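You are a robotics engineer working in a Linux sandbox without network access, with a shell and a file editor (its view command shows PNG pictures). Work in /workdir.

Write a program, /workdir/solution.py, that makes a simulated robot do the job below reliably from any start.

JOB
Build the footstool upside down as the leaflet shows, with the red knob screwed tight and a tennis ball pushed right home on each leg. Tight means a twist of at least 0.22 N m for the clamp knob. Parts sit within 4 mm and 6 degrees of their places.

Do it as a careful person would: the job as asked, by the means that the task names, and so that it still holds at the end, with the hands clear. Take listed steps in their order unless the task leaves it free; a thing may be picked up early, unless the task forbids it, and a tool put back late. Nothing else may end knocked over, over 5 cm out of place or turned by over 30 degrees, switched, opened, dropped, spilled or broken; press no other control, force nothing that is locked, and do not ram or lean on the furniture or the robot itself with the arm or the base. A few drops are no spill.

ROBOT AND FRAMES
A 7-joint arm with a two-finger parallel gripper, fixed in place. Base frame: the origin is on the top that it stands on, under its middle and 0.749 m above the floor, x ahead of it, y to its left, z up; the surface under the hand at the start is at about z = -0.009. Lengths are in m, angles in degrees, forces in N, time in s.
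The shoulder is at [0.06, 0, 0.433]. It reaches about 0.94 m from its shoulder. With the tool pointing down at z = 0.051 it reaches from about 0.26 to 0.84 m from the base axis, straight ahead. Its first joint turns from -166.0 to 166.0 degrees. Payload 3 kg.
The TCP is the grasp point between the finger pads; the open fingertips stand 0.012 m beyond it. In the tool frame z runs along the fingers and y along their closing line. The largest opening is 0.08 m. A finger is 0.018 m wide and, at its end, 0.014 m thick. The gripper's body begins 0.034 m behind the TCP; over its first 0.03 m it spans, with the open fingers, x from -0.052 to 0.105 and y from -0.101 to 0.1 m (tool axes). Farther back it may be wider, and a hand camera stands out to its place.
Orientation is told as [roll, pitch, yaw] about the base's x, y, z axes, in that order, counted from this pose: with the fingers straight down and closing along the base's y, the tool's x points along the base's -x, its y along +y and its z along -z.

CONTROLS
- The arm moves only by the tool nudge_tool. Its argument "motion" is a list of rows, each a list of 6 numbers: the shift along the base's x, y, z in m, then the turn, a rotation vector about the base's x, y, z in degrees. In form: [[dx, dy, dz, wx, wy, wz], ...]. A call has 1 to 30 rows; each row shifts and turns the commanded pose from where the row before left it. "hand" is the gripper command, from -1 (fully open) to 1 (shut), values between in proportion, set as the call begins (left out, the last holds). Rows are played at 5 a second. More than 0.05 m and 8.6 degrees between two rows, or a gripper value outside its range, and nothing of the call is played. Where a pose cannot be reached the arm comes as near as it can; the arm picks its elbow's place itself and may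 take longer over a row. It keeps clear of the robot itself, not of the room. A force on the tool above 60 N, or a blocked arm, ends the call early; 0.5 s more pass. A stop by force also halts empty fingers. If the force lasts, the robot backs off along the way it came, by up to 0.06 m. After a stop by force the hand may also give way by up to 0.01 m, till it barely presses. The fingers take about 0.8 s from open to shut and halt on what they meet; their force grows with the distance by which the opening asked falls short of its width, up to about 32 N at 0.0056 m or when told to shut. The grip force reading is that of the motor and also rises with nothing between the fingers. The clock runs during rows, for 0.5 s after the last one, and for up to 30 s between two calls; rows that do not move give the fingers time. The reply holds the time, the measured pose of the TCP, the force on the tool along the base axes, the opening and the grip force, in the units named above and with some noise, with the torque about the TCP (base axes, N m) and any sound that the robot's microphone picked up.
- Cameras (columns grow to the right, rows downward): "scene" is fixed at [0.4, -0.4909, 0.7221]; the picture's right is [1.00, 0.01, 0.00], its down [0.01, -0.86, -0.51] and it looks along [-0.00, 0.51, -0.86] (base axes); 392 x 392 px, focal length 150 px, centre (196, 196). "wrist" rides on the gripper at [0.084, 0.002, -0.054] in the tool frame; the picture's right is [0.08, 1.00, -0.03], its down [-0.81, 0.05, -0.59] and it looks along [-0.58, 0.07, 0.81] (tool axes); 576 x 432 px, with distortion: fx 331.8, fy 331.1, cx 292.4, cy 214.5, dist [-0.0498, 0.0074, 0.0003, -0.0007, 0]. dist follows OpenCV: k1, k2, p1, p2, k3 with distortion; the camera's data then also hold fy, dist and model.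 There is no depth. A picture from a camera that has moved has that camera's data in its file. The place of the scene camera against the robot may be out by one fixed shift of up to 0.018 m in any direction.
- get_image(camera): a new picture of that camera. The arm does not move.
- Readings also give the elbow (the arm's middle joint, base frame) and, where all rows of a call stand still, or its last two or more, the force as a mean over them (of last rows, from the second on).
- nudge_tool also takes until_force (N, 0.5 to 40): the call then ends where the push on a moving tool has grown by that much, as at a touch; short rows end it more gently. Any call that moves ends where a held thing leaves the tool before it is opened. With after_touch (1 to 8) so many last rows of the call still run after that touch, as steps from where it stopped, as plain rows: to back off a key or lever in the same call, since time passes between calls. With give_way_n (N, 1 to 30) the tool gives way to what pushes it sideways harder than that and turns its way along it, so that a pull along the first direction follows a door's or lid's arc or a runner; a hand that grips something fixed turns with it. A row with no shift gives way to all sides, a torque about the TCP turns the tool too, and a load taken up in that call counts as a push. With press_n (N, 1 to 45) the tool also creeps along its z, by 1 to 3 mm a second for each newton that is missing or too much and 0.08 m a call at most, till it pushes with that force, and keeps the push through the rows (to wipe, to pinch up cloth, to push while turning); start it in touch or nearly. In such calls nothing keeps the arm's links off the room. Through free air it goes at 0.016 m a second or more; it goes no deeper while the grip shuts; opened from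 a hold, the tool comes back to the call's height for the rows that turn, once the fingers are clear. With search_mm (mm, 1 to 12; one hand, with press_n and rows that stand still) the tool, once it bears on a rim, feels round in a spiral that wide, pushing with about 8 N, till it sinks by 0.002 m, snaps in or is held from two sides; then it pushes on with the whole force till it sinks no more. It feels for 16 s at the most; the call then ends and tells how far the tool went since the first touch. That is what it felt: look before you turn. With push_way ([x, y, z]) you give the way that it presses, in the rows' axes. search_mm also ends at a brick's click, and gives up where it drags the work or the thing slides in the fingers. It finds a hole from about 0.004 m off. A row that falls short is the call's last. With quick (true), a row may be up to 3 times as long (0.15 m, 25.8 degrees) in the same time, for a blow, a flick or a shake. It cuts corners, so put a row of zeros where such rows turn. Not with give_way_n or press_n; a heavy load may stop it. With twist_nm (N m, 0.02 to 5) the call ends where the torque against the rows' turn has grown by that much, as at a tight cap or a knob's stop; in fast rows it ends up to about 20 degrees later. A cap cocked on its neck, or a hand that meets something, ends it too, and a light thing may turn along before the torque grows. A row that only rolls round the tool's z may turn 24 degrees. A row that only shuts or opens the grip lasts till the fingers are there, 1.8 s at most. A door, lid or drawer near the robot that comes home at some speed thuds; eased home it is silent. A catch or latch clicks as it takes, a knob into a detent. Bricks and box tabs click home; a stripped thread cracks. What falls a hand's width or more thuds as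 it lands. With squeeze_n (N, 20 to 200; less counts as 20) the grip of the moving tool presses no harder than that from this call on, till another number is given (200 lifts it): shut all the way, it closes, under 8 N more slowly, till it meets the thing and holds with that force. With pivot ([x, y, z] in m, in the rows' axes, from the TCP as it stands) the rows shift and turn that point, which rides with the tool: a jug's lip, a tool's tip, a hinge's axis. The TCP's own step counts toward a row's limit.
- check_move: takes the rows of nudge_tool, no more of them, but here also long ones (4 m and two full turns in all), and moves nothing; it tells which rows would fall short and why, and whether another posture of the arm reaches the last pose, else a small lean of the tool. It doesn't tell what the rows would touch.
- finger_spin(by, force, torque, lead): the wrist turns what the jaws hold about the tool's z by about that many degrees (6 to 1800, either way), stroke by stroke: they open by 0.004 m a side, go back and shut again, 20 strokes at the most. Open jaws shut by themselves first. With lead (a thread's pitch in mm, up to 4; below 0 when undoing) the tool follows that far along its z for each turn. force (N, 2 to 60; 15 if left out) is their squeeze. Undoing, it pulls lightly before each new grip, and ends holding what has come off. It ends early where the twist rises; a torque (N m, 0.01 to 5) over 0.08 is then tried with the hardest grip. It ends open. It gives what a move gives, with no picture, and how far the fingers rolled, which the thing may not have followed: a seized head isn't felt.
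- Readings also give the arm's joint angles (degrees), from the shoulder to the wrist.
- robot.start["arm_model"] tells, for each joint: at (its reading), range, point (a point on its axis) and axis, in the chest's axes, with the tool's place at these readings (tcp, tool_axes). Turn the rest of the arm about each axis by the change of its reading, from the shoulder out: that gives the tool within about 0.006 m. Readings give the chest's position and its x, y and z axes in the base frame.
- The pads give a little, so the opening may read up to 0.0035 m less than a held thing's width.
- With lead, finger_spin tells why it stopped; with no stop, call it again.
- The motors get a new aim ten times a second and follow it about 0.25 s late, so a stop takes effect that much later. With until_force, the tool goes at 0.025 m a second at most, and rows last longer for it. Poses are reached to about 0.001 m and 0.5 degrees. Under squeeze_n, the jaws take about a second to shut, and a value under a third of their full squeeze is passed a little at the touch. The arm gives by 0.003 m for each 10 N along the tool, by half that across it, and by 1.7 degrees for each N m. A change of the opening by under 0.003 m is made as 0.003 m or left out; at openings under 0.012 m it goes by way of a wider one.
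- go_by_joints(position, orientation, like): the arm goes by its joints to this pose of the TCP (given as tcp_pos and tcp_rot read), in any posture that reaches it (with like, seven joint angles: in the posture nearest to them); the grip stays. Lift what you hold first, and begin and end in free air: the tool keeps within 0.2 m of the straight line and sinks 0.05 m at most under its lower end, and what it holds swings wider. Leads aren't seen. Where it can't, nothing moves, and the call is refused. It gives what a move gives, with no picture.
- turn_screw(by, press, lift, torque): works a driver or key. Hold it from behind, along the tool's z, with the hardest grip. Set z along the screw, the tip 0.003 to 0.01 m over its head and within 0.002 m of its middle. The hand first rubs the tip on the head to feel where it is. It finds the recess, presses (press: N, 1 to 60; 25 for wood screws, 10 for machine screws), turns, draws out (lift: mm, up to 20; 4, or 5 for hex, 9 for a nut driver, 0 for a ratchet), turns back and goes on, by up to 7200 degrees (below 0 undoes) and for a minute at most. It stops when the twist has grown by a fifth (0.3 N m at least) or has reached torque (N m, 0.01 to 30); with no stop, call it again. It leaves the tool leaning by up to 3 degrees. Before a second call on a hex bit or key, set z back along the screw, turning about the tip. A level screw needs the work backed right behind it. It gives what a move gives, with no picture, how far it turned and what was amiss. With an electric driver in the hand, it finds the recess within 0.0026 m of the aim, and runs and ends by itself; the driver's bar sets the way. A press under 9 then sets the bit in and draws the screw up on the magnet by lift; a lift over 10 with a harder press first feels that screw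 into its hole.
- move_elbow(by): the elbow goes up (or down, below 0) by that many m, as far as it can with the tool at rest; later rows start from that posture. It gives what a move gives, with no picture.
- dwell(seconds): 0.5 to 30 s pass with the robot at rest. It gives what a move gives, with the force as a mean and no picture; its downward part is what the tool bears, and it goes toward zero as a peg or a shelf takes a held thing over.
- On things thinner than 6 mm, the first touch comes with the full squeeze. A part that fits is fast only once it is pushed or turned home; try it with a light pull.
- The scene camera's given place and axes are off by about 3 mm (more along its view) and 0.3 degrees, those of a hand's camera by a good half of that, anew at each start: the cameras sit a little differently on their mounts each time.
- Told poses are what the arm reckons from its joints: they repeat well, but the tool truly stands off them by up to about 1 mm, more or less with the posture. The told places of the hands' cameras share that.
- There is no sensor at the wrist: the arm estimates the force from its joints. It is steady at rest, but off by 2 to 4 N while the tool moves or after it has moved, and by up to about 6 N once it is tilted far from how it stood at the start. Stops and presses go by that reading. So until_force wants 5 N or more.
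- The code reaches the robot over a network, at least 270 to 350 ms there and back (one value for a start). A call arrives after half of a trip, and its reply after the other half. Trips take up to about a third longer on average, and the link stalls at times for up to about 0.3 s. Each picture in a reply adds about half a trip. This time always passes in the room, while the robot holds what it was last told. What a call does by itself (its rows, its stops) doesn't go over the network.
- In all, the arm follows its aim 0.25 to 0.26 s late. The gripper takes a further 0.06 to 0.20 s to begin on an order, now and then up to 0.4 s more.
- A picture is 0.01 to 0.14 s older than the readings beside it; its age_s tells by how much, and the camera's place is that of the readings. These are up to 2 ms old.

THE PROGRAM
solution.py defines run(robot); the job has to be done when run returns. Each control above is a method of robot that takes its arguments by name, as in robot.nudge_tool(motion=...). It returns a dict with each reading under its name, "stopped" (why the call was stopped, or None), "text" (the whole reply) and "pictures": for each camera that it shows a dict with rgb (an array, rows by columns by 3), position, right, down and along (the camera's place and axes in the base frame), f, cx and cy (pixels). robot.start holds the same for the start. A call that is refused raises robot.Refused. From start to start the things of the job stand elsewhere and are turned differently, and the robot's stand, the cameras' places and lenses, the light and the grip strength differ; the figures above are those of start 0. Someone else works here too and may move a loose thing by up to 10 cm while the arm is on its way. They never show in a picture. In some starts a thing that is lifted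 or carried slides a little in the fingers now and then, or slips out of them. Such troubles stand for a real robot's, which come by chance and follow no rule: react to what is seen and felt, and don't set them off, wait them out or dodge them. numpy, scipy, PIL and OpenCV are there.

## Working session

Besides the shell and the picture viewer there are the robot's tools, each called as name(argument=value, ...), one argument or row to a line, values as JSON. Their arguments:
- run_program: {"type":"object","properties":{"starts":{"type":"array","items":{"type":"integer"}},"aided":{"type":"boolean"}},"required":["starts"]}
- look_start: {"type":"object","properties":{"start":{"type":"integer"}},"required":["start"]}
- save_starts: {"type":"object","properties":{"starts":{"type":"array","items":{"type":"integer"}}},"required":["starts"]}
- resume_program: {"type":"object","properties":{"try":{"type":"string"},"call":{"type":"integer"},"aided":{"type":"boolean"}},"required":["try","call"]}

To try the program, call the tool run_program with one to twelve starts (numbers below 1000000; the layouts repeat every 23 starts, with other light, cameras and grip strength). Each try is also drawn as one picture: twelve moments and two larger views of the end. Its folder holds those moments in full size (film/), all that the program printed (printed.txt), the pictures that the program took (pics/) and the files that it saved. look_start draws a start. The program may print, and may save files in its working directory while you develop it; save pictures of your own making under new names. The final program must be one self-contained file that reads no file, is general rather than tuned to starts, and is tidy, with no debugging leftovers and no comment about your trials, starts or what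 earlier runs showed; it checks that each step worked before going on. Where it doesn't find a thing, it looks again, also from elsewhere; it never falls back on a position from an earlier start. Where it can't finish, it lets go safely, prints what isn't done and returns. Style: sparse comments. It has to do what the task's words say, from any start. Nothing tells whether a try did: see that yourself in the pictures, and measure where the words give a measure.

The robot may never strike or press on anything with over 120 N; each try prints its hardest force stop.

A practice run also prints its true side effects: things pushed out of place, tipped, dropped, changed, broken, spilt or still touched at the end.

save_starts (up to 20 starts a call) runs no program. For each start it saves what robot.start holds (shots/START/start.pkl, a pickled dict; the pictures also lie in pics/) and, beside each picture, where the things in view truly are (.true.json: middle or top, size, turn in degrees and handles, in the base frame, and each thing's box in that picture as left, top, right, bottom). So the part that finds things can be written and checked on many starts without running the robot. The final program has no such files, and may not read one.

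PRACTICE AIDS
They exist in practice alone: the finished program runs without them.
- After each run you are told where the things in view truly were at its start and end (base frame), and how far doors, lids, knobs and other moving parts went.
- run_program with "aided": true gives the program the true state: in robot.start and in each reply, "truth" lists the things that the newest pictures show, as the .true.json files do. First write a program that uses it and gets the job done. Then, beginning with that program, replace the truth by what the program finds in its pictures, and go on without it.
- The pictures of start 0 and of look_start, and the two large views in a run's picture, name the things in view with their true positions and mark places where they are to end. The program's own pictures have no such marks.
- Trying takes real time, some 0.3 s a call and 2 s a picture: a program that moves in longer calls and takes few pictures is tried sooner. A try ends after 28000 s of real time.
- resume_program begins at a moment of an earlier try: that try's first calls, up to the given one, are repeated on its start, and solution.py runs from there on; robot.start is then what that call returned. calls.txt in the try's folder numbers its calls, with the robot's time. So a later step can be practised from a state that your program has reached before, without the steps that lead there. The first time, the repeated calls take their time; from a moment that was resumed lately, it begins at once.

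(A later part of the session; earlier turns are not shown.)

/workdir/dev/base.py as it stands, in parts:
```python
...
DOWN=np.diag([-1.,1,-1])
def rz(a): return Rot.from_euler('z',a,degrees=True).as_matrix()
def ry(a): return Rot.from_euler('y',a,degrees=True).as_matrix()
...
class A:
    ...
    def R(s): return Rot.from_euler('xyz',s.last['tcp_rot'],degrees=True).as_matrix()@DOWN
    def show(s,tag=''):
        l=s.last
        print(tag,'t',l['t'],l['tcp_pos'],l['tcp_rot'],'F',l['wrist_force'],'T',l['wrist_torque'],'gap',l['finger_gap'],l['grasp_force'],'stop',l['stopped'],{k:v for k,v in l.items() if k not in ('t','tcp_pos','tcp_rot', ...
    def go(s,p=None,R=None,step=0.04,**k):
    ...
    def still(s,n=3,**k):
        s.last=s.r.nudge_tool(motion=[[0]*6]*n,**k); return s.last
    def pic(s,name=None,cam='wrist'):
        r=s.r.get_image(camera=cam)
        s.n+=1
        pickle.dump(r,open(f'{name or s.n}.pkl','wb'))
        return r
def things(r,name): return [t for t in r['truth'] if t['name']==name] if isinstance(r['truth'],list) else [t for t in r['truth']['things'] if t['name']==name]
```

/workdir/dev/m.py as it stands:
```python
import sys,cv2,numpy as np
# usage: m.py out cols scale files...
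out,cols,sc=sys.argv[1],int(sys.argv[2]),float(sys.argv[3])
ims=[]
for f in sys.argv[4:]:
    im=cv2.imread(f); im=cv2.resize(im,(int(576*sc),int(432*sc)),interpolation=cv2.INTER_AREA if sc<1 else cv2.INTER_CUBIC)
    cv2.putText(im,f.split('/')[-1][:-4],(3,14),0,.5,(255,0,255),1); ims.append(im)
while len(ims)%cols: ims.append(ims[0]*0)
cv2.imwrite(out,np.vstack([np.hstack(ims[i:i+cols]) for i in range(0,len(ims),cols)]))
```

View /workdir/tmp/a.png

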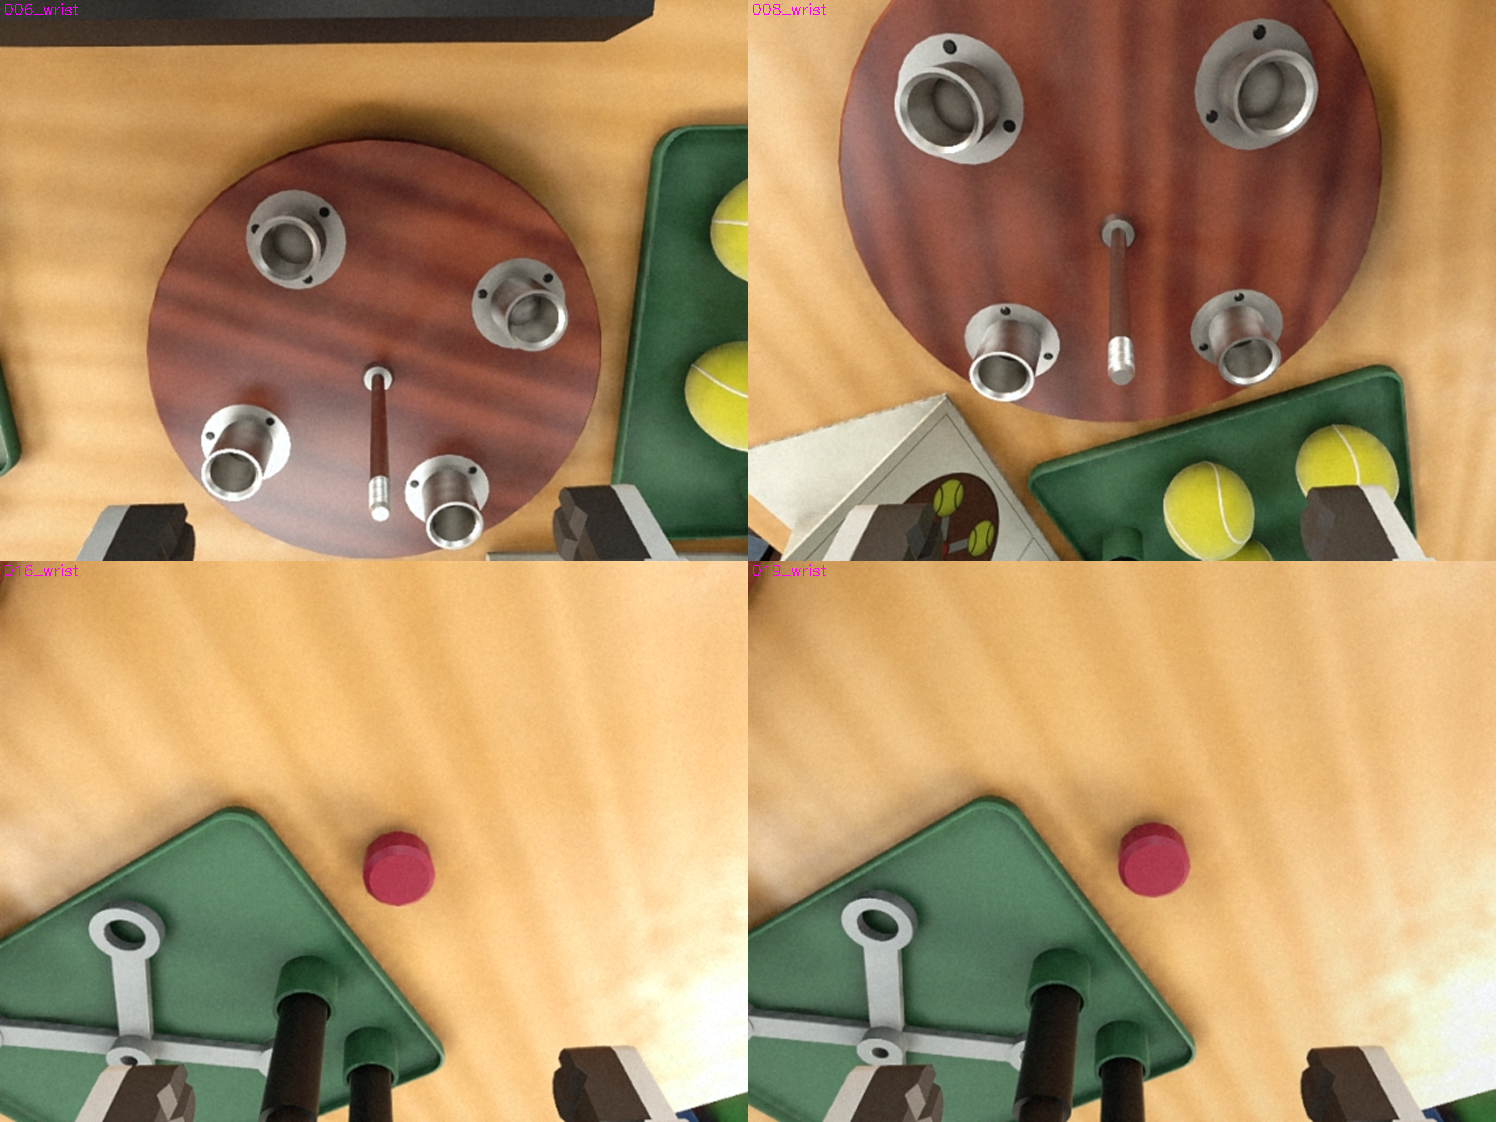

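View /workdir/tmp/b.png

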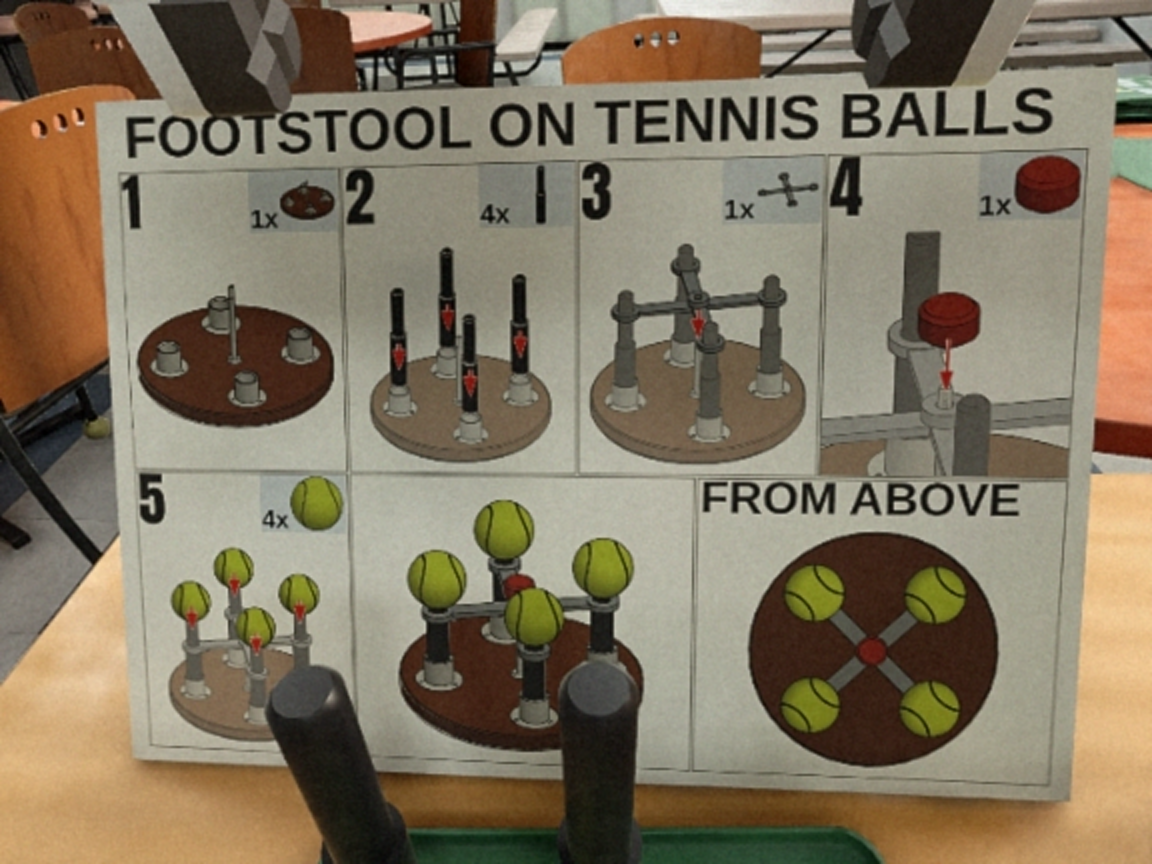

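```bash
cd /workdir; cat > dev/cam.py <<'E'
import numpy as np, cv2, json, pickle
class View:
    def __init__(s,pic):
        s.rgb=np.asarray(pic['rgb']); s.pos=np.array(pic['position'],float)
        u,_,vt=np.linalg.svd(np.array([pic['right'],pic['down'],pic['along']],float).T); s.R=u@vt
        s.K=np.array([[pic['f'],0,pic['cx']-.5],[0,pic.get('fy',pic['f']),pic['cy']-.5],[0,0,1]])
        s.dist=np.array(pic.get('dist',np.zeros(5)),float)
    def px(s,P):
        P=np.asarray(P,float); c=(P-s.pos)@s.R
        x,y=c[...,0]/c[...,2],c[...,1]/c[...,2]; k1,k2,p1,p2,k3=s.dist; r=x*x+y*y; g=1+r*(k1+r*(k2+r*k3))
        return np.stack([s.K[0,0]*(x*g+2*p1*x*y+p2*(r+2*x*x))+s.K[0,2],s.K[1,1]*(y*g+p1*(r+2*y*y)+2*p2*x*y)+s.K[1,2]],-1)
    def ray(s,uv):
        uv=np.asarray(uv,float); n=cv2.undistortPoints(uv.reshape(-1,1,2),s.K,s.dist).reshape(-1,2)
        d=np.c_[n,np.ones(len(n))]@s.R.T; d/=np.linalg.norm(d,axis=1)[:,None]; return d.reshape(uv.shape[:-1]+(3,))
    def on(s,uv,z):
        d=s.ray(uv); return s.pos+d*((z-s.pos[2])/d[...,2])[...,None]
def loadpic(f):
    d=json.load(open(f[:-4]+'.json')); d['rgb']=cv2.imread(f)[...,::-1].copy(); return d
def load(f): return View(loadpic(f))
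def tri(obs):
    A=0;b=0
    for v,uv in obs:
        d=v.ray(uv);M=np.eye(3)-np.outer(d,d);A=A+M;b=b+M@v.pos
    P=np.linalg.solve(A,b); return P,[np.round(v.px(P)-uv,1) for v,uv in obs]
E
cat > tmp/t.py <<'E'
import sys; sys.path.insert(0,'dev')
from cam import *
np.set_printoptions(precision=4,suppress=True)
P='runs/004_start1/pics/'
a,b=load(P+'006_wrist.png'),load(P+'008_wrist.png')
A=lambda x,y:(a,(np.array([x,y])+.5)/1.3-.5);B=lambda x,y:(b,(np.array([x-748,y])+.5)/1.3-.5)
print('rodtop',tri([A(380,514),B(1121.5,376)]))
print('rodbase',tri([A(378,379),B(1118,234)]))
print('rim',tri([A(287.5,248),B(939,108)]))
print('rim',tri([A(287.5,248),B(1277,94)]))
print('rim',tri([A(232,475),B(939,108)]))
print('rim',tri([A(454.5,524),B(1002,377)]))
print('rim',tri([A(536.5,320),B(1249.5,360)]))
print('flange',tri([A(296,239),B(1256,84)]))
print('flange',tri([A(245,442),B(960,99)]))
for uv in [(148,350),(601,340),(375,141),(375,558)]:
    print(a.on(A(*uv)[1],0.016))
for uv in [(606,41),(0,46),(654,14)]:
    print([a.on(A(*uv)[1],z) for z in (0,0.08,0.1)])
E
python3 tmp/t.py
```

```text
rodtop (array([0.3133, 0.121 , 0.1339]), [array([-0.9, -1.6]), array([-0.9,  1.9])])
rodbase (array([0.3132, 0.1215, 0.0251]), [array([-0.8, -1. ]), array([-0.7,  1.4])])
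rim (array([0.2419, 0.073 , 0.2328]), [array([-278.9,  299.8]), array([1499.6,  509.1])])
rim (array([0.2311, 0.0791, 0.0498]), [array([-1.7, -1.5]), array([-1.4,  2.7])])
rim (array([0.356 , 0.039 , 0.0492]), [array([-1.7, -2. ]), array([-1.3,  3.5])])
rim (array([0.3945, 0.1638, 0.0507]), [array([-0.3, -0.5]), array([-0.3,  0.6])])
rim (array([0.2708, 0.2028, 0.0507]), [array([-1.1, -1.3]), array([-0.7,  1.4])])
flange (array([0.2312, 0.0785, 0.0204]), [array([-1.6, -1.3]), array([-1.3,  2.5])])
flange (array([0.3561, 0.0388, 0.0184]), [array([-0.7, -0.8]), array([-0.5,  1.4])])
[ 0.2956 -0.0116  0.016 ]
[0.2977 0.2567 0.016 ]
[0.182  0.1236 0.016 ]
[0.4514 0.1168 0.016 ]
[array([0.1308, 0.2502, 0.    ]), array([0.1493, 0.2127, 0.08  ]), array([0.1539, 0.2033, 0.1   ])]
[array([ 0.1312, -0.0697,  0.    ]), array([ 0.1496, -0.0137,  0.08  ]), array([0.1542, 0.0003, 0.1   ])]
[array([0.1179, 0.2749, 0.    ]), array([0.1401, 0.2302, 0.08  ]), array([0.1457, 0.219 , 0.1   ])]
```

```bash
cd /workdir; cat > solution.py <<'E'
import sys; sys.path.insert(0,'/workdir/dev')
from base import *
def run(robot):
    a=A(robot)
    def sh(tag):
        l=a.last; print(tag,l['tcp_pos'],l['tcp_rot'],l['joint angles'],l['wrist_force'],[v for k,v in l.items() if 'reach' in k or 'allow' in k])
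    a.go([0.46,-0.3,0.35],rz(-40)@DOWN)
    az=-40
    def P(r,z): return [0.06+r*np.cos(np.radians(az)),r*np.sin(np.radians(az)),z]
    for yaw,pitch,z in ((0,0,0.2),(90,0,0.2),(180,0,0.2),(0,20,0.2),(0,35,0.15),(180,-35,0.15),(0,0,0.1)):
        R=rz(az+yaw)@ry(pitch)@DOWN
        a.go(P(0.40,0.25),rz(az+90)@DOWN)
        a.go(P(0.38,z),R); sh(f'\nyaw {yaw} pitch {pitch} z {z} r .38')
        for r in (0.33,0.30,0.27,0.24,0.21,0.18,0.15,0.12):
            a.go(P(r,z),R,step=0.016); sh(f'  r {r}')
            if np.linalg.norm(a.p-P(r,z))>0.005: break
        a.go(P(0.38,z),R); sh('back')
    a.go(P(0.40,0.25),rz(az)@DOWN)
    for r in (0.6,0.7,0.75,0.78,0.8,0.82):
        a.go(P(r,0.25),rz(az)@DOWN); sh(f'  r {r}')
E
```

```text
(no output)
```

run_program(
  starts=[10],
  aided=true,
)

```text
start 10: the program ran to its end; ended at 45 s after 42 calls; force stops 0; side effects: none; picture: runs/005_start10/film.png
truly, at the start (base frame, m): footstool leg middle [0.577, 0.337, 0.074], turned 101.0 degrees; footstool leg middle [-0.021, 0.66, 0.074], turned 49.0 degrees; footstool leg middle [0.522, 0.375, 0.074], turned 82.0 degrees; footstool leg middle [-0.081, 0.69, 0.074], turned -13.0 degrees; cross brace middle [0.038, 0.767, 0.006], turned -108.0 degrees; tennis ball middle [0.607, 0.415, 0.028], turned 171.0 degrees; tennis ball middle [0.528, 0.468, 0.028], turned -19.0 degrees; tennis ball middle [0.66, 0.493, 0.028], turned 92.0 degrees; tennis ball middle [0.582, 0.546, 0.028], turned -117.0 degrees; clamp knob middle [0.037, 0.619, 0.009], turned -138.0 degrees; brace tray middle [0.022, 0.744, 0.008], turned 153.0 degrees
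truly, at the end (base frame, m): footstool leg middle [0.577, 0.337, 0.074], turned 101.0 degrees; footstool leg middle [-0.021, 0.66, 0.074], turned 49.0 degrees; footstool leg middle [0.522, 0.375, 0.074], turned 82.0 degrees; footstool leg middle [-0.081, 0.69, 0.074], turned -13.0 degrees; cross brace middle [0.038, 0.767, 0.006], turned -108.0 degrees; tennis ball middle [0.607, 0.415, 0.028], turned 171.0 degrees; tennis ball middle [0.528, 0.468, 0.028], turned -19.0 degrees; tennis ball middle [0.66, 0.493, 0.028], turned 92.0 degrees; tennis ball middle [0.582, 0.546, 0.028], turned -117.0 degrees; clamp knob middle [0.037, 0.619, 0.009], turned -138.0 degrees; footstool leaflet middle [0.428, 0.256, 0.118], turned 148.0 degrees
and 8.0 degrees)', [0.0, 0.0]]
  r 0.33 [0.1497, 0.2208, 0.3093] [-2.5, 0.7, -4.7] [119.8, -84.1, -63.6, 173.5, -61.3, 88.9, 118.6] [0.7, -0.6, 0.5] ['row 1 (row 1: joint 4, 7 at its end (1 is at the shoulder); short by 0.016 m and 5.0 degrees)', [0.0, 0.0]]
back [0.1497, 0.2208, 0.3093] [-2.5, 0.7, -4.7] [119.8, -84.1, -63.6, 173.5, -61.3, 88.9, 118.6] [0.8, -0.7, 0.4] ['row 1 (row 1: joint 4, 7 at its end (1 is at the shoulder); short by 0.028 m and 8.0 degrees)', [0.0, 0.0]]

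yaw 0 pitch 0 z 0.1 r .38 [0.1497, 0.2208, 0.3093] [-2.5, 0.7, -4.7] [119.8, -84.1, -63.6, 173.5, -61.3, 88.9, 118.6] [0.7, -0.6, 0.5] ['row 1 (row 1: joint 4, 7 at its end (1 is at the shoulder); short by 0.039 m and 3.0 degrees)', [0.0, 0.0]]
  r 0.33 [0.1497, 0.2208, 0.3093] [-2.5, 0.7, -4.7] [119.8, -84.1, -63.6, 173.5, -61.3, 88.9, 118.6] [0.9, -0.6, 0.5] ['row 1 (row 1: joint 4, 7 at its end (1 is at the shoulder); short by 0.016 m and 1.0 degrees)', [0.0, 0.0]]
back [0.1497, 0.2208, 0.3093] [-2.5, 0.7, -4.7] [119.8, -84.1, -63.6, 173.5, -61.3, 88.9, 118.6] [0.8, -0.7, 0.6] ['row 1 (row 1: joint 4, 7 at its end (1 is at the shoulder); short by 0.039 m and 3.0 degrees)', [0.0, 0.0]]
  r 0.6 [0.1497, 0.2208, 0.3093] [-2.5, 0.7, -4.7] [119.8, -84.1, -63.6, 173.5, -61.3, 88.9, 118.6] [0.6, -0.7, 0.5] ['row 1 (row 1: joint 4, 7 at its end (1 is at the shoulder); short by 0.04 m and 2.0 degrees)', [0.0, 0.0]]
  r 0.7 [0.1497, 0.2208, 0.3093] [-2.5, 0.7, -4.7] [119.8, -84.1, -63.6, 173.5, -61.3, 88.9, 118.6] [0.7, -0.8, 0.6] ["row 1 (row 1: the arm would meet the robot's body; short by 0.038 m and 2.0 degrees)", [0.0, 0.0]]
  r 0.75 [0.1497, 0.2208, 0.3093] [-2.5, 0.7, -4.7] [119.8, -84.1, -63.6, 173.5, -61.3, 88.9, 118.6] [0.7, -0.7, 0.4] ["row 1 (row 1: the arm would meet the robot's body; short by 0.039 m and 2.0 degrees)", [0.0, 0.0]]
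  r 0.78 [0.1497, 0.2208, 0.3093] [-2.5, 0.7, -4.7] [119.8, -84.1, -63.6, 173.5, -61.3, 88.9, 118.6] [0.6, -0.7, 0.4] ["row 1 (row 1: the arm would meet the robot's body; short by 0.038 m and 2.0 degrees)", [0.0, 0.0]]
  r 0.8 [0.1497, 0.2208, 0.3093] [-2.5, 0.7, -4.7] [119.8, -84.1, -63.6, 173.5, -61.3, 88.9, 118.6] [0.7, -0.6, 0.6] ["row 1 (row 1: the arm would meet the robot's body; short by 0.039 m and 2.0 degrees)", [0.0, 0.0]]
  r 0.82 [0.1497, 0.2208, 0.3093] [-2.5, 0.7, -4.7] [119.8, -84.1, -63.6, 173.5, -61.3, 88.9, 118.6] [0.8, -0.6, 0.4] ["row 1 (row 1: the arm would meet the robot's body; short by 0.038 m and 1.0 degrees)", [0.0, 0.0]]
```

```bash
cd /workdir; cat $(ls -d runs/* | tail -1)/printed.txt | sed 's/, / /g' | cut -c1-230
```

```text
yaw 0 pitch 0 z 0.2 r .38 [0.1226 0.2575 0.3136] [-0.7 0.2 -12.8] [110.5 -54.3 -43.6 173.7 -40.3 59.5 118.0] [-0.3 -0.8 -0.3] ['row 1 (row 1: joint 4 7 at its end (1 is at the shoulder); short by 0.036 m and 2.0 degrees)' [0.0 -23
  r 0.33 [0.1255 0.2542 0.3135] [-0.7 0.2 -13.3] [110.2 -55.6 -44.4 174.0 -41.3 60.5 118.4] [-0.5 -0.2 -0.3] ['row 1 (row 1: joint 4 7 at its end (1 is at the shoulder); short by 0.014 m and 1.0 degrees)' [0.0 -230.0]]
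back [0.1271 0.2526 0.3134] [-1.1 0.0 -13.4] [110.7 -56.1 -45.1 173.8 -41.8 61.5 118.7] [0.4 0.2 -0.1] ['row 1 (row 1: joint 4 7 at its end (1 is at the shoulder); short by 0.038 m and 2.0 degrees)' [0.0 -220.0]]

yaw 90 pitch 0 z 0.2 r .38 [0.1318 0.2478 0.3133] [-1.5 0.3 -12.3] [112.0 -59.1 -48.3 173.7 -44.6 64.6 118.6] [0.1 0.4 -0.2] ['row 1 (row 1: joint 4 7 at its end (1 is at the shoulder); short by 0.037 m and 4.0 degrees)' [0.0 -200
  r 0.33 [0.1358 0.2427 0.3131] [-1.6 0.3 -11.3] [113.1 -62.6 -51.1 173.8 -47.7 67.9 118.8] [-0.9 0.1 0.5] ['row 1 (row 1: joint 4 7 at its end (1 is at the shoulder); short by 0.013 m and 1.0 degrees)' [0.0 -170.0]]
back [0.1382 0.2394 0.3119] [-2.0 0.5 -10.9] [113.9 -64.6 -53.0 173.7 -49.3 70.0 118.8] [-0.8 1.1 0.0] ['row 1 (row 1: joint 4 7 at its end (1 is at the shoulder); short by 0.035 m and 4.0 degrees)' [0.0 -150.0]]

yaw 180 pitch 0 z 0.2 r .38 [0.1465 0.2272 0.3109] [-2.0 0.5 -7.0] [117.3 -76.2 -59.8 173.8 -57.2 80.9 118.6] [0.0 -0.6 0.1] ["row 1 (row 1: the arm would meet the robot's body; short by 0.018 m and 5.0 degrees)" [0.0 -60.0]]
  r 0.33 [0.1497 0.2208 0.3093] [-2.5 0.7 -4.7] [119.8 -84.1 -63.6 173.5 -61.3 88.9 118.6] [0.7 -0.6 0.4] ["row 1 (row 1: the arm would meet the robot's body; short by 0.016 m and 5.0 degrees)" [0.0 0.0]]
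back [0.1497 0.2208 0.3093] [-2.5 0.7 -4.7] [119.8 -84.1 -63.6 173.5 -61.3 88.9 118.6] [0.6 -0.6 0.3] ["row 1 (row 1: the arm would meet the robot's body; short by 0.027 m and 8.0 degrees)" [0.0 0.0]]

yaw 0 pitch 20 z 0.2 r .38 [0.1497 0.2208 0.3093] [-2.5 0.7 -4.7] [119.8 -84.1 -63.6 173.5 -61.3 88.9 118.6] [0.6 -0.7 0.4] ['row 1 (row 1: joint 4 7 at its end (1 is at the shoulder); short by 0.04 m and 3.0 degrees)' [0.0 0.0]]
  r 0.33 [0.1497 0.2208 0.3093] [-2.5 0.7 -4.7] [119.8 -84.1 -63.6 173.5 -61.3 88.9 118.6] [0.7 -0.3 0.5] ['row 1 (row 1: joint 4 7 at its end (1 is at the shoulder); short by 0.016 m and 1.0 degrees)' [0.0 0.0]]
back [0.1497 0.2208 0.3093] [-2.5 0.7 -4.7] [119.8 -84.1 -63.6 173.5 -61.3 88.9 118.6] [0.6 -0.7 0.4] ['row 1 (row 1: joint 4 7 at its end (1 is at the shoulder); short by 0.04 m and 3.0 degrees)' [0.0 0.0]]

yaw 0 pitch 35 z 0.15 r .38 [0.1497 0.2208 0.3093] [-2.5 0.7 -4.7] [119.8 -84.1 -63.6 173.5 -61.3 88.9 118.6] [0.6 -0.6 0.4] ['row 1 (row 1: joint 4 7 at its end (1 is at the shoulder); short by 0.038 m and 4.0 degrees)' [0.0 0.0]
  r 0.33 [0.1497 0.2208 0.3093] [-2.5 0.7 -4.7] [119.8 -84.1 -63.6 173.5 -61.3 88.9 118.6] [0.7 -0.5 0.4] ['row 1 (row 1: joint 4 7 at its end (1 is at the shoulder); short by 0.016 m and 2.0 degrees)' [0.0 0.0]]
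back [0.1497 0.2208 0.3093] [-2.5 0.7 -4.7] [119.8 -84.1 -63.6 173.5 -61.3 88.9 118.6] [0.6 -0.7 0.5] ['row 1 (row 1: joint 4 7 at its end (1 is at the shoulder); short by 0.038 m and 4.0 degrees)' [0.0 0.0]]

yaw 180 pitch -35 z 0.15 r .38 [0.1497 0.2208 0.3093] [-2.5 0.7 -4.7] [119.8 -84.1 -63.6 173.5 -61.3 88.9 118.6] [0.6 -0.7 0.6] ['row 1 (row 1: joint 4 7 at its end (1 is at the shoulder); short by 0.028 m and 8.0 degrees)' [0.0 0
  r 0.33 [0.1497 0.2208 0.3093] [-2.5 0.7 -4.7] [119.8 -84.1 -63.6 173.5 -61.3 88.9 118.6] [0.7 -0.6 0.5] ['row 1 (row 1: joint 4 7 at its end (1 is at the shoulder); short by 0.016 m and 5.0 degrees)' [0.0 0.0]]
back [0.1497 0.2208 0.3093] [-2.5 0.7 -4.7] [119.8 -84.1 -63.6 173.5 -61.3 88.9 118.6] [0.8 -0.7 0.4] ['row 1 (row 1: joint 4 7 at its end (1 is at the shoulder); short by 0.028 m and 8.0 degrees)' [0.0 0.0]]

yaw 0 pitch 0 z 0.1 r .38 [0.1497 0.2208 0.3093] [-2.5 0.7 -4.7] [119.8 -84.1 -63.6 173.5 -61.3 88.9 118.6] [0.7 -0.6 0.5] ['row 1 (row 1: joint 4 7 at its end (1 is at the shoulder); short by 0.039 m and 3.0 degrees)' [0.0 0.0]]
  r 0.33 [0.1497 0.2208 0.3093] [-2.5 0.7 -4.7] [119.8 -84.1 -63.6 173.5 -61.3 88.9 118.6] [0.9 -0.6 0.5] ['row 1 (row 1: joint 4 7 at its end (1 is at the shoulder); short by 0.016 m and 1.0 degrees)' [0.0 0.0]]
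back [0.1497 0.2208 0.3093] [-2.5 0.7 -4.7] [119.8 -84.1 -63.6 173.5 -61.3 88.9 118.6] [0.8 -0.7 0.6] ['row 1 (row 1: joint 4 7 at its end (1 is at the shoulder); short by 0.039 m and 3.0 degrees)' [0.0 0.0]]
  r 0.6 [0.1497 0.2208 0.3093] [-2.5 0.7 -4.7] [119.8 -84.1 -63.6 173.5 -61.3 88.9 118.6] [0.6 -0.7 0.5] ['row 1 (row 1: joint 4 7 at its end (1 is at the shoulder); short by 0.04 m and 2.0 degrees)' [0.0 0.0]]
  r 0.7 [0.1497 0.2208 0.3093] [-2.5 0.7 -4.7] [119.8 -84.1 -63.6 173.5 -61.3 88.9 118.6] [0.7 -0.8 0.6] ["row 1 (row 1: the arm would meet the robot's body; short by 0.038 m and 2.0 degrees)" [0.0 0.0]]
  r 0.75 [0.1497 0.2208 0.3093] [-2.5 0.7 -4.7] [119.8 -84.1 -63.6 173.5 -61.3 88.9 118.6] [0.7 -0.7 0.4] ["row 1 (row 1: the arm would meet the robot's body; short by 0.039 m and 2.0 degrees)" [0.0 0.0]]
  r 0.78 [0.1497 0.2208 0.3093] [-2.5 0.7 -4.7] [119.8 -84.1 -63.6 173.5 -61.3 88.9 118.6] [0.6 -0.7 0.4] ["row 1 (row 1: the arm would meet the robot's body; short by 0.038 m and 2.0 degrees)" [0.0 0.0]]
  r 0.8 [0.1497 0.2208 0.3093] [-2.5 0.7 -4.7] [119.8 -84.1 -63.6 173.5 -61.3 88.9 118.6] [0.7 -0.6 0.6] ["row 1 (row 1: the arm would meet the robot's body; short by 0.039 m and 2.0 degrees)" [0.0 0.0]]
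  r 0.82 [0.1497 0.2208 0.3093] [-2.5 0.7 -4.7] [119.8 -84.1 -63.6 173.5 -61.3 88.9 118.6] [0.8 -0.6 0.4] ["row 1 (row 1: the arm would meet the robot's body; short by 0.038 m and 1.0 degrees)" [0.0 0.0]]
```

```bash
cd /workdir; cat > solution.py <<'E'
import sys; sys.path.insert(0,'/workdir/dev')
from base import *
def run(robot):
    a=A(robot); f=open('log.txt','w')
    def sh(tag):
        l=a.last; print(tag,np.round(l['joint angles']).astype(int),[v[14:50] for k,v in l.items() if 'reach' in k],file=f,flush=True)
    az=-40
    def P(r,z,az=az): return [0.06+r*np.cos(np.radians(az)),r*np.sin(np.radians(az)),z]
    for b in (90,60,30,0,-40): a.go(P(.5,.42,b),rz(b)@DOWN)
    for yaw,pitch,z in ((0,0,0.2),(90,0,0.2),(179,0,0.2),(0,20,0.2),(0,35,0.15),(179,-35,0.15),(0,0,0.1)):
        R=rz(az+yaw)@ry(pitch)@DOWN
        a.go(P(0.40,0.25),rz(az+90)@DOWN)
        a.go(P(0.38,z),R); sh(f'yaw {yaw} pitch {pitch} z {z} r .38')
        for r in (0.31,0.27,0.24,0.21,0.18,0.15,0.12):
            a.go(P(r,z),R,step=0.016); sh(f'  r {r}')
            if np.linalg.norm(a.p-P(r,z))>0.005: break
        a.go(P(0.38,z),R); sh('back')
    a.go(P(0.40,0.25),rz(az)@DOWN)
    for r in (0.6,0.75,0.78,0.8,0.82):
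        a.go(P(r,0.25),rz(az)@DOWN); sh(f'  r {r}')
E
```

```text
(no output)
```

run_program(
  starts=[10],
  aided=true,
)

```text
start 10: the program ran to its end; ended at 126 s after 65 calls; force stops 0; side effects: none; picture: runs/006_start10/film.png
truly, at the start (base frame, m): footstool leg middle [0.577, 0.337, 0.074], turned 101.0 degrees; footstool leg middle [-0.021, 0.66, 0.074], turned 49.0 degrees; footstool leg middle [0.522, 0.375, 0.074], turned 82.0 degrees; footstool leg middle [-0.081, 0.69, 0.074], turned -13.0 degrees; cross brace middle [0.038, 0.767, 0.006], turned -108.0 degrees; tennis ball middle [0.607, 0.415, 0.028], turned 171.0 degrees; tennis ball middle [0.528, 0.468, 0.028], turned -19.0 degrees; tennis ball middle [0.66, 0.493, 0.028], turned 92.0 degrees; tennis ball middle [0.582, 0.546, 0.028], turned -117.0 degrees; clamp knob middle [0.037, 0.619, 0.009], turned -138.0 degrees; brace tray middle [0.022, 0.744, 0.008], turned 153.0 degrees
truly, at the end (base frame, m): footstool leg middle [0.577, 0.337, 0.074], turned 101.0 degrees; footstool leg middle [-0.021, 0.66, 0.074], turned 49.0 degrees; footstool leg middle [0.522, 0.375, 0.074], turned 82.0 degrees; footstool leg middle [-0.081, 0.69, 0.074], turned -13.0 degrees; cross brace middle [0.038, 0.767, 0.006], turned -108.0 degrees; tennis ball middle [0.607, 0.415, 0.028], turned 171.0 degrees; tennis ball middle [0.528, 0.468, 0.028], turned -19.0 degrees; tennis ball middle [0.66, 0.493, 0.028], turned 92.0 degrees; tennis ball middle [0.582, 0.546, 0.028], turned -117.0 degrees; clamp knob middle [0.037, 0.619, 0.009], turned -138.0 degrees
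```

```bash
cd /workdir; cat $(ls -d runs/* | tail -1)/log.txt | sed 's/  */ /g' | cut -c1-230
```

```text
yaw 0 pitch 0 z 0.2 r .38 [ 49 -30 -100 155 -60 34 42] []
 r 0.31 [ 24 -20 -79 168 -52 25 35] []
 r 0.27 [-94 -27 75 174 65 29 -42] []
 r 0.24 [-98 -71 92 174 90 71 -50] ['joint 4 at its end (1 is at the shou']
back [-122 -73 95 152 86 73 -53] []
yaw 90 pitch 0 z 0.2 r .38 [-122 -68 96 152 85 68 -142] []
 r 0.31 [-110 -67 93 164 86 67 -142] []
 r 0.27 [-101 -67 92 171 88 67 -141] []
 r 0.24 [ -97 -70 92 174 89 70 -140] ['joint 4 at its end (1 is at the shou']
back [-123 -71 96 152 86 71 -143] []
yaw 179 pitch 0 z 0.2 r .38 [-134 -16 103 157 41 25 -209] []
 r 0.31 [ -97 -13 69 170 40 20 -206] []
 r 0.27 [ -87 -16 62 174 47 20 -210] ['joint 4, 7 at its end (1 is at the s']
back [-112 6 68 159 -18 20 -166] []
yaw 0 pitch 20 z 0.2 r .38 [-140 -38 105 143 44 60 -32] []
 r 0.31 [-124 -35 94 156 46 56 -34] []
 r 0.27 [-114 -35 87 163 47 55 -35] []
 r 0.24 [-107 -37 83 168 50 56 -35] []
 r 0.21 [-98 -40 78 173 52 57 -35] []
 r 0.18 [-94 -99 98 174 82 111 -53] []
 r 0.15 [-95 -99 98 174 82 111 -53] ['joint 2, 4 at its end (1 is at the s']
back [-132 -81 95 139 72 93 -50] []
yaw 0 pitch 35 z 0.15 r .38 [-142 -84 103 127 67 100 -48] []
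 r 0.31 [-132 -82 104 140 68 98 -51] []
 r 0.27 [-126 -82 104 148 70 97 -52] []
 r 0.24 [-122 -82 105 153 71 97 -52] []
 r 0.21 [-118 -80 106 158 73 96 -53] []
 r 0.18 [-113 -79 107 163 74 95 -53] []
 r 0.15 [-106 -77 108 168 77 95 -52] []
 r 0.12 [-101 -74 109 173 79 94 -51] []
back [-142 -84 103 127 67 100 -48] []
yaw 179 pitch -35 z 0.15 r .38 [-159 -44 122 131 39 70 -209] []
 r 0.31 [-152 -37 119 145 38 63 -209] []
 r 0.27 [-146 -34 116 152 39 59 -209] []
 r 0.24 [-142 -31 114 157 39 56 -208] []
 r 0.21 [-138 -28 111 163 39 53 -209] []
 r 0.18 [-134 -22 108 168 36 49 -205] []
 r 0.15 [-128 -19 103 173 37 46 -204] []
 r 0.12 [-123 -24 103 174 43 49 -208] ['joint 4, 7 at its end (1 is at the s']
back [-162 -42 125 131 36 69 -207] []
yaw 0 pitch 0 z 0.1 r .38 [-140 -56 120 146 93 46 -59] []
 r 0.31 [-133 -52 120 157 101 44 -64] []
 r 0.27 [-128 -50 121 162 106 42 -66] []
 r 0.24 [-125 -48 122 166 110 42 -68] []
 r 0.21 [-122 -46 124 170 115 41 -69] []
 r 0.18 [-121 -46 124 171 116 41 -69] ["the arm would meet the robot's body;"]
back [-140 -57 119 146 93 47 -59] []
 r 0.6 [-157 -57 107 112 62 65 -37] []
 r 0.75 [-164 -85 92 93 84 88 -36] ['joint 1 at its end (1 is at the shou']
 r 0.78 [-164 -84 92 93 84 88 -36] ['joint 1 at its end (1 is at the shou']
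 r 0.8 [-164 -84 92 93 84 88 -36] ['joint 1 at its end (1 is at the shou']
 r 0.82 [-164 -84 92 93 84 88 -36] ['joint 1 at its end (1 is at the shou']
```

```bash
cd /workdir
cat > dev/kin.py <<'E'
import numpy as np
from scipy.spatial.transform import Rotation
SHOULDER = np.array([0.06, 0.0, 0.433])
UPPER, CRANK, FORE, WRIST, TOOL = 0.316, 0.0825, 0.384, 0.088, 0.207
LIMITS = np.array([[-164, 164], [-99, 99], [-164, 164], [6, 174], [-164, 164], [-33, 179], [-209, 119]], float)
UP = np.array([0.0, 0.0, 1.0])
DOWN = np.diag([-1.0, 1.0, -1.0])
def unit(v):
    return v / np.maximum(np.linalg.norm(v, axis=-1, keepdims=True), 1e-12)
def dot(a, b):
    return np.sum(a * b, -1)
def across(v, axis):
    return v - dot(v, axis)[..., None] * axis
def turn(axis, degrees):
    a = np.radians(degrees)
    i, j = (axis + 1) % 3, (axis + 2) % 3
    m = np.zeros(np.shape(a) + (3, 3))
    m[..., axis, axis] = 1
    m[..., i, i] = m[..., j, j] = np.cos(a)
    m[..., j, i] = np.sin(a)
    m[..., i, j] = -np.sin(a)
    return m
def forward(q):
    q = np.asarray(q, float)
    r3 = turn(2, q[..., 0]) @ turn(1, q[..., 1]) @ turn(2, q[..., 2])
    r4 = r3 @ turn(1, q[..., 3])
    r6 = r4 @ turn(2, q[..., 4]) @ turn(1, q[..., 5])
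    elbow = SHOULDER + r3 @ [CRANK, 0, UPPER]
    wrist = elbow + r4 @ [-CRANK, 0, FORE]
    return wrist + r6 @ [-WRIST, 0, TOOL], r6 @ turn(2, q[..., 6]), elbow, wrist, r4, r6
def inverse(p, rot, swivel):
    z = rot[..., 2]
    hub = p - TOOL * z - SHOULDER
    a, b = np.hypot(UPPER, CRANK), np.hypot(FORE, CRANK)
    bend_a, bend_b = np.arctan2(CRANK, UPPER), np.arctan2(CRANK, FORE)
    s = np.radians(swivel)[..., None]
    pin = unit(across(np.cross(UP, hub), z))
    for _ in range(40):
        wrist = hub + WRIST * np.cross(pin, z)
        d = np.clip(np.linalg.norm(wrist, axis=-1, keepdims=True), 0.1, a + b - 1e-6)
        n = unit(wrist)
        left = unit(np.cross(UP, n))
        hinge = np.cos(s) * left + np.sin(s) * np.cross(n, left)
        out = np.cross(n, hinge)
        lean = np.arccos((b * b + d * d - a * a) / (2 * b * d)) + bend_b
        fore = np.cos(lean) * n - np.sin(lean) * out
        new = unit(np.cross(fore, z))
        pin = unit(0.6 * pin + 0.4 * new * np.sign(dot(new, pin))[..., None])
    lean = np.arccos((a * a + d * d - b * b) / (2 * a * d)) + bend_a
    upper = np.cos(lean) * n + np.sin(lean) * out
    def angle(u, v, axis):
        return np.degrees(np.arctan2(dot(np.cross(u, v), axis), dot(u, v)))
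    first = unit(np.cross(UP, upper) + 1e-9 * hinge)
    first *= np.sign(dot(first, hinge))[..., None]
    q = np.stack([angle(np.array([0.0, 1.0, 0.0]), first, UP), angle(UP, upper, first), angle(first, hinge, upper),
                  angle(upper, fore, hinge) % 360, angle(hinge, pin, fore), angle(fore, z, pin),
                  (angle(pin, rot[..., 1], z) + 225) % 360 - 225], -1)
    return q
def attitude(yaw, pitch=0.0):
    return turn(2, yaw) @ turn(1, pitch) @ DOWN
E
cat > tmp/t.py <<'E'
import sys; sys.path.insert(0,'dev')
from kin import *
np.set_printoptions(precision=4,suppress=True,linewidth=150)
for q,p in (([47.7, 4.7, 1.0, 138.0, -44.6, 27.2, 87.3],[0.42, 0.393, 0.3003]),([119.8, -84.1, -63.6, 173.5, -61.3, 88.9, 118.6],[0.1497,0.2208,0.3093])):
    f=forward(q);print(f[0]-p,Rotation.from_matrix(f[1]@DOWN).as_euler('xyz',degrees=True))
    for sw in (0.,20.,-60.):
        q2=inverse(f[0],f[1],np.array(sw));print(q2.round(1),forward(q2)[0]-f[0])
for r in (.28,.25):
  for sw in (0.,20,40,60,80):
    p=np.array([.06+r,0,.15]);q2=inverse(p,DOWN,np.array(sw));print(r,sw,q2.round(1),forward(q2)[0]-p)
E
python3 tmp/t.py
```

```text
[ 0.0004  0.     -0.0001] [  0.0658 -25.151   -0.233 ]
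[ 48.7   4.7   0.  138.  -44.5  27.1  87.2] [-0.  0. -0.]
[-25.5  20.4  76.3 135.2 -66.7  41.9 100.2] [-0. -0. -0.]
[138.1  60.3 -84.8 135.3  66.   41.2  11.7] [-0. -0. -0.]
[ 0.0004 -0.      0.0002] [-2.539   0.718  -4.7094]
[ 67.8 -50.2   0.  179.3  -0.1  53.5  72.6] [0. 0. 0.]
[ 83.8 -52.4 -22.4 178.6 -21.3  56.2  87.4] [-0.  0. -0.]
[ 24.  -71.6  56.  175.   53.   76.4  33.5] [ 0. -0. -0.]
0.28 0.0 [  0.    4.9   0.  175.1   0.    0.1   0. ] [0. 0. 0.]
0.28 20 [-86.3  21.2  64.2 166.9 -79.9  19.4  55.6] [-0. -0. -0.]
0.28 40 [-100.1   39.9   73.1  166.2  -89.9   37.9   58.1] [-0.  0. -0.]
0.28 60 [-107.4   58.9   74.9  166.5  -96.7   56.3   57. ] [-0.  0. -0.]
0.28 80 [-113.3   77.8   73.8  167.3 -103.1   74.5   54. ] [-0.  0. -0.]
0.25 0.0 [  0.    2.8   0.  179.9   0.   -2.8   0. ] [0. 0. 0.]
0.25 20 [-43.9  22.6  59.  161.4 107.9 -20.3 -95.9] [-0.  0. -0.]
0.25 40 [-106.4   39.    74.8  170.8  -93.6   37.5   58.9] [-0.  0. -0.]
0.25 60 [-113.4   57.7   75.   171.4  -99.5   55.9   56.5] [-0.  0. -0.]
0.25 80 [-119.6   76.1   72.5  172.3 -105.6   73.9   52.8] [-0.  0. -0.]
```

```bash
cd /workdir; cat > dev/plan.py <<'E'
from kin import *
import pickle
def hand_shape(gap):
    y = gap / 2
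    s = [(0, k * (y + d), z, r) for k in (-1, 1) for d, z, r in ((0.007, 0.003, 0.009), (0.01, -0.012, 0.011), (0.014, -0.027, 0.013))]
    s += [(x, y, -0.049, 0.015) for x in (-0.01, 0.01) for y in np.linspace(-0.087, 0.087, 9)]
    s += [(0, y, -0.08, 0.032) for y in np.linspace(-0.075, 0.075, 5)]
    s += [(0.093, 0, -0.068, 0.03), (0.065, 0, -0.1, 0.025), (-0.035, 0.05, -0.09, 0.025), (-0.035, -0.05, -0.09, 0.025)]
    s += [(0, 0, z, 0.052) for z in (-0.13, -0.18, -0.24)]
    return np.array(s)
def arm_shape(q, shape):
    p, rot, elbow, wrist, r4, r6 = forward(q)
    fore, pin, hinge = r4[..., 2], r6[..., 1], r4[..., 1]
    links = [wrist - d * fore for d in (0, 0.2, 0.26, 0.32)] + [wrist - d * fore + 0.07 * pin for d in (0, 0.07, 0.14)]
    links += [elbow + 0.05 * hinge, elbow - 0.05 * hinge]
    hand = p[..., None, :] + shape[:, :3] @ np.swapaxes(rot, -1, -2)
    return np.concatenate([hand, np.stack(links, -2)], -2), np.r_[shape[:, 3], np.full(len(links), 0.06)]
def post(xy, radius, low, high):
    def distance(p):
        a = np.hypot(p[..., 0] - xy[0], p[..., 1] - xy[1]) - radius
        b = np.maximum(low - p[..., 2], p[..., 2] - high)
        return np.hypot(np.maximum(a, 0), np.maximum(b, 0)) + np.minimum(np.maximum(a, b), 0)
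    return distance
def box(centre, rot, half):
    def distance(p):
        d = np.abs((p - centre) @ rot) - half
        return np.linalg.norm(np.maximum(d, 0), axis=-1) + np.minimum(d.max(-1), 0)
    return distance
OWN = [post((0.06, 0), 0.11, 0.1, 0.5), box(np.array([-0.06, 0, 0.05]), np.eye(3), np.array([0.215, 0.21, 0.05]))]
def clearance(q, shape, obstacles):
    c, r = arm_shape(q, shape)
    return np.min([(o(c) - r).min(-1) for o in obstacles + OWN], 0)
SW = np.array([0, 20, -20, 45, -45.0])
def choose(path, rots, shape, obstacles, now, bias=0):
    path = np.broadcast_to(path, (len(rots),) + np.shape(path)[-2:])
    p = path[:, None] + np.zeros((len(SW), 1, 1)); R = np.broadcast_to(rots[:, None, None], p.shape + (3,))
    q = inverse(p, R, np.broadcast_to(SW[:, None], p.shape[:-1]))
    fp, fr = forward(q)[:2]
    bad = (np.linalg.norm(fp - p, axis=-1) > 2e-4) | (np.abs(fr - R).max((-1, -2)) > 2e-3)
    lim = LIMITS.copy(); lim[3, 0] = 36
    margin = np.minimum(q - lim[:, 0], lim[:, 1] - q).min((-1, -2))
    jump = np.abs(np.diff(q, axis=2)).max((-1, -2), initial=0)
    clear = clearance(q, shape, obstacles).min(-1)
    cost = np.reshape(bias, (-1, 1)) + np.abs(SW) / 10 + np.maximum(12 - margin, 0) / 2 + np.maximum(0.02 - clear, 0) * 600 + np.abs(q[:, :, 0] - now).max(-1) / 100
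    cost[bad.any(-1) | (margin < 1.5) | (clear < -0.002) | (jump > 45)] = np.inf
    i, j = np.unravel_index(np.argmin(cost), cost.shape)
    return i, q[i, j, 0], (cost[i, j], margin[i, j], clear[i, j], SW[j])
from base import A, things
class B(A):
    def __init__(s, robot):
        A.__init__(s, robot); s.f = open('log.txt', 'w')
    def log(s, *a): print(*a, file=s.f, flush=True)
    @property
    def q(s): return np.array(s.last['joint angles'])
    def show(s, tag=''):
        l = s.last
        ex={k:v for k,v in l.items() if k not in ('t','tcp_pos','tcp_rot','wrist_force','wrist_torque','finger_gap','grasp_force','stopped','text','pictures','truth','joint angles','elbow','chest position','chest axes','arm_model') and 'allow' not in k}
        s.log(tag, f"t{l['t']}", str([l['tcp_pos'], l['tcp_rot'], l['wrist_force'], l['wrist_torque']]).replace(',', '')[1:-1], l['finger_gap'], l['grasp_force'], l['stopped'] or '', ex or '')
    def joints(s, q):
        p, R = forward(q)[:2]
        s.last = s.r.go_by_joints(position=p.tolist(), orientation=Rotation.from_matrix(R @ DOWN).as_euler('xyz', degrees=True).tolist(), like=[float(v) for v in q])
        return s.last
    def travel(s, q, shape, obs):
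        def free(a, b):
            return clearance(a + np.linspace(0, 1, 30)[:, None] * (b - a), shape, obs).min()
        if free(s.q, q) < min(0.02, clearance(q, shape, obs) - .003, clearance(s.q, shape, obs) - .003):
            def high(q):
                p = forward(q)[0]; az = np.degrees(np.arctan2(p[1], p[0] - .06))
                return np.array([az, -5, 0, 115, 0, 70, q[6]])
            s.log('via high', free(s.q, high(s.q)), free(high(q), q))
            s.joints(high(s.q)); s.joints(high(q))
        return s.joints(q)
E
cat > solution.py <<'E'
import sys; sys.path.insert(0,'/workdir/dev')
from plan import *
def run(robot):
    a=B(robot); T=robot.start
    legs=things(T,'footstool leg'); seat=things(T,'footstool seat')[0]; leaf=things(T,'footstool leaflet')[0]
    z0=seat['foot_top_z'][0]; k=seat['size'][0]/.26; C=np.array(seat['centre'][:2])
    a.log(seat,k)
    socks=[C+0.0895*k*np.array([np.cos(t),np.sin(t)]) for t in np.radians(seat['yaw']+45+90*np.arange(4))]
    fixed=[box(np.array(leaf['centre']),turn(2,leaf['yaw']),np.array(leaf['size'])/2-[0,.02,0]),post(C,.13,z0,z0+.05),post(C,.005,0,z0+.135)]
    fixed+=[post(b['centre'],.032,0,z0+.065) for b in things(T,'tennis ball')]
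    pos=[np.r_[l['centre'][:2],l['foot_top_z'][1]] for l in legs]
    Y,P=[v.ravel() for v in np.meshgrid(np.arange(0,360,15.),[0,-10,10,-20,20.])]
    for i in range(4):
        obs=fixed+[post(p,.012,0,p[2]) for j,p in enumerate(pos) if j!=i]
        g=pos[i]-UP*.018
        j,q,info=choose(g+np.array([.06,.03,0])[:,None]*UP,attitude(Y,P),hand_shape(.06),obs,a.q,abs(P)/2)
        a.log('leg',i,Y[j],P[j],q.round(),info); R=attitude(Y[j],P[j])
        a.travel(q,hand_shape(.06),obs); a.show('hover'); a.log(a.q,forward(q)[0]); a.pic()
        a.go(g,R,step=.015,hand=-.5); a.go(g,R); a.show('at')
        a.still(1,hand=1); a.show('grip')
        a.go(g+UP*.08,R,step=.015); a.show('lift'); a.pic()
        load=np.vstack([hand_shape(.02),[np.r_[R.T@(-UP*d),.012] for d in np.linspace(.02,.125,6)]])
        t=np.r_[socks[i],z0+(.051+.154)*k-.018]
        Y2=np.arange(0,360,15.)
        j2,q,info=choose(t+np.array([.03,.005])[:,None]*UP,attitude(Y2,P[j]+0*Y2),load,obs,a.q)
        a.log('sock',Y2[j2],q.round(),info); R=attitude(Y2[j2],P[j])
        a.travel(q,load,obs); a.go(t+UP*.008,R,step=.01); a.show('over'); a.go(t+UP*.008,R); a.show('over'); r=a.pic(); a.log(t,[(l['centre'],l['tilt']) for l in things(r,'footstool leg')])
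        a.go(t-UP*.04,R,step=.004,until_force=8); a.show('in')
        a.still(5,press_n=15,search_mm=5,push_way=[0,0,-1]); a.show('search')
        a.still(10,press_n=35,push_way=[0,0,-1]); a.show('press')
        a.still(1,hand=-.5); a.show('open')
        a.go(a.p+UP*.07,R,step=.015); r=a.pic(); a.log([(l['centre'],l['tilt'],l['foot_top_z']) for l in things(r,'footstool leg')])
        pos[i]=np.r_[socks[i],z0+.176*k]
E
python3 - <<'E'
import json
for s in (11,18,7,14):
    print(s,set(t['name'] for f in ('scene','wrist') for t in json.load(open(f'/workdir/shots/{s}/pics/000_{f}.true.json'))['things']))
E
```

```text
11 {'footstool seat', 'brace tray', 'cross brace', 'tennis ball', 'footstool leg'}
18 {'footstool seat', 'brace tray', 'tennis ball tray', 'footstool leaflet', 'cross brace', 'tennis ball', 'footstool leg'}
7 {'footstool seat', 'footstool leaflet', 'cross brace', 'tennis ball', 'footstool leg'}
14 {'footstool seat', 'tennis ball tray', 'footstool leaflet', 'cross brace', 'tennis ball', 'footstool leg'}
```

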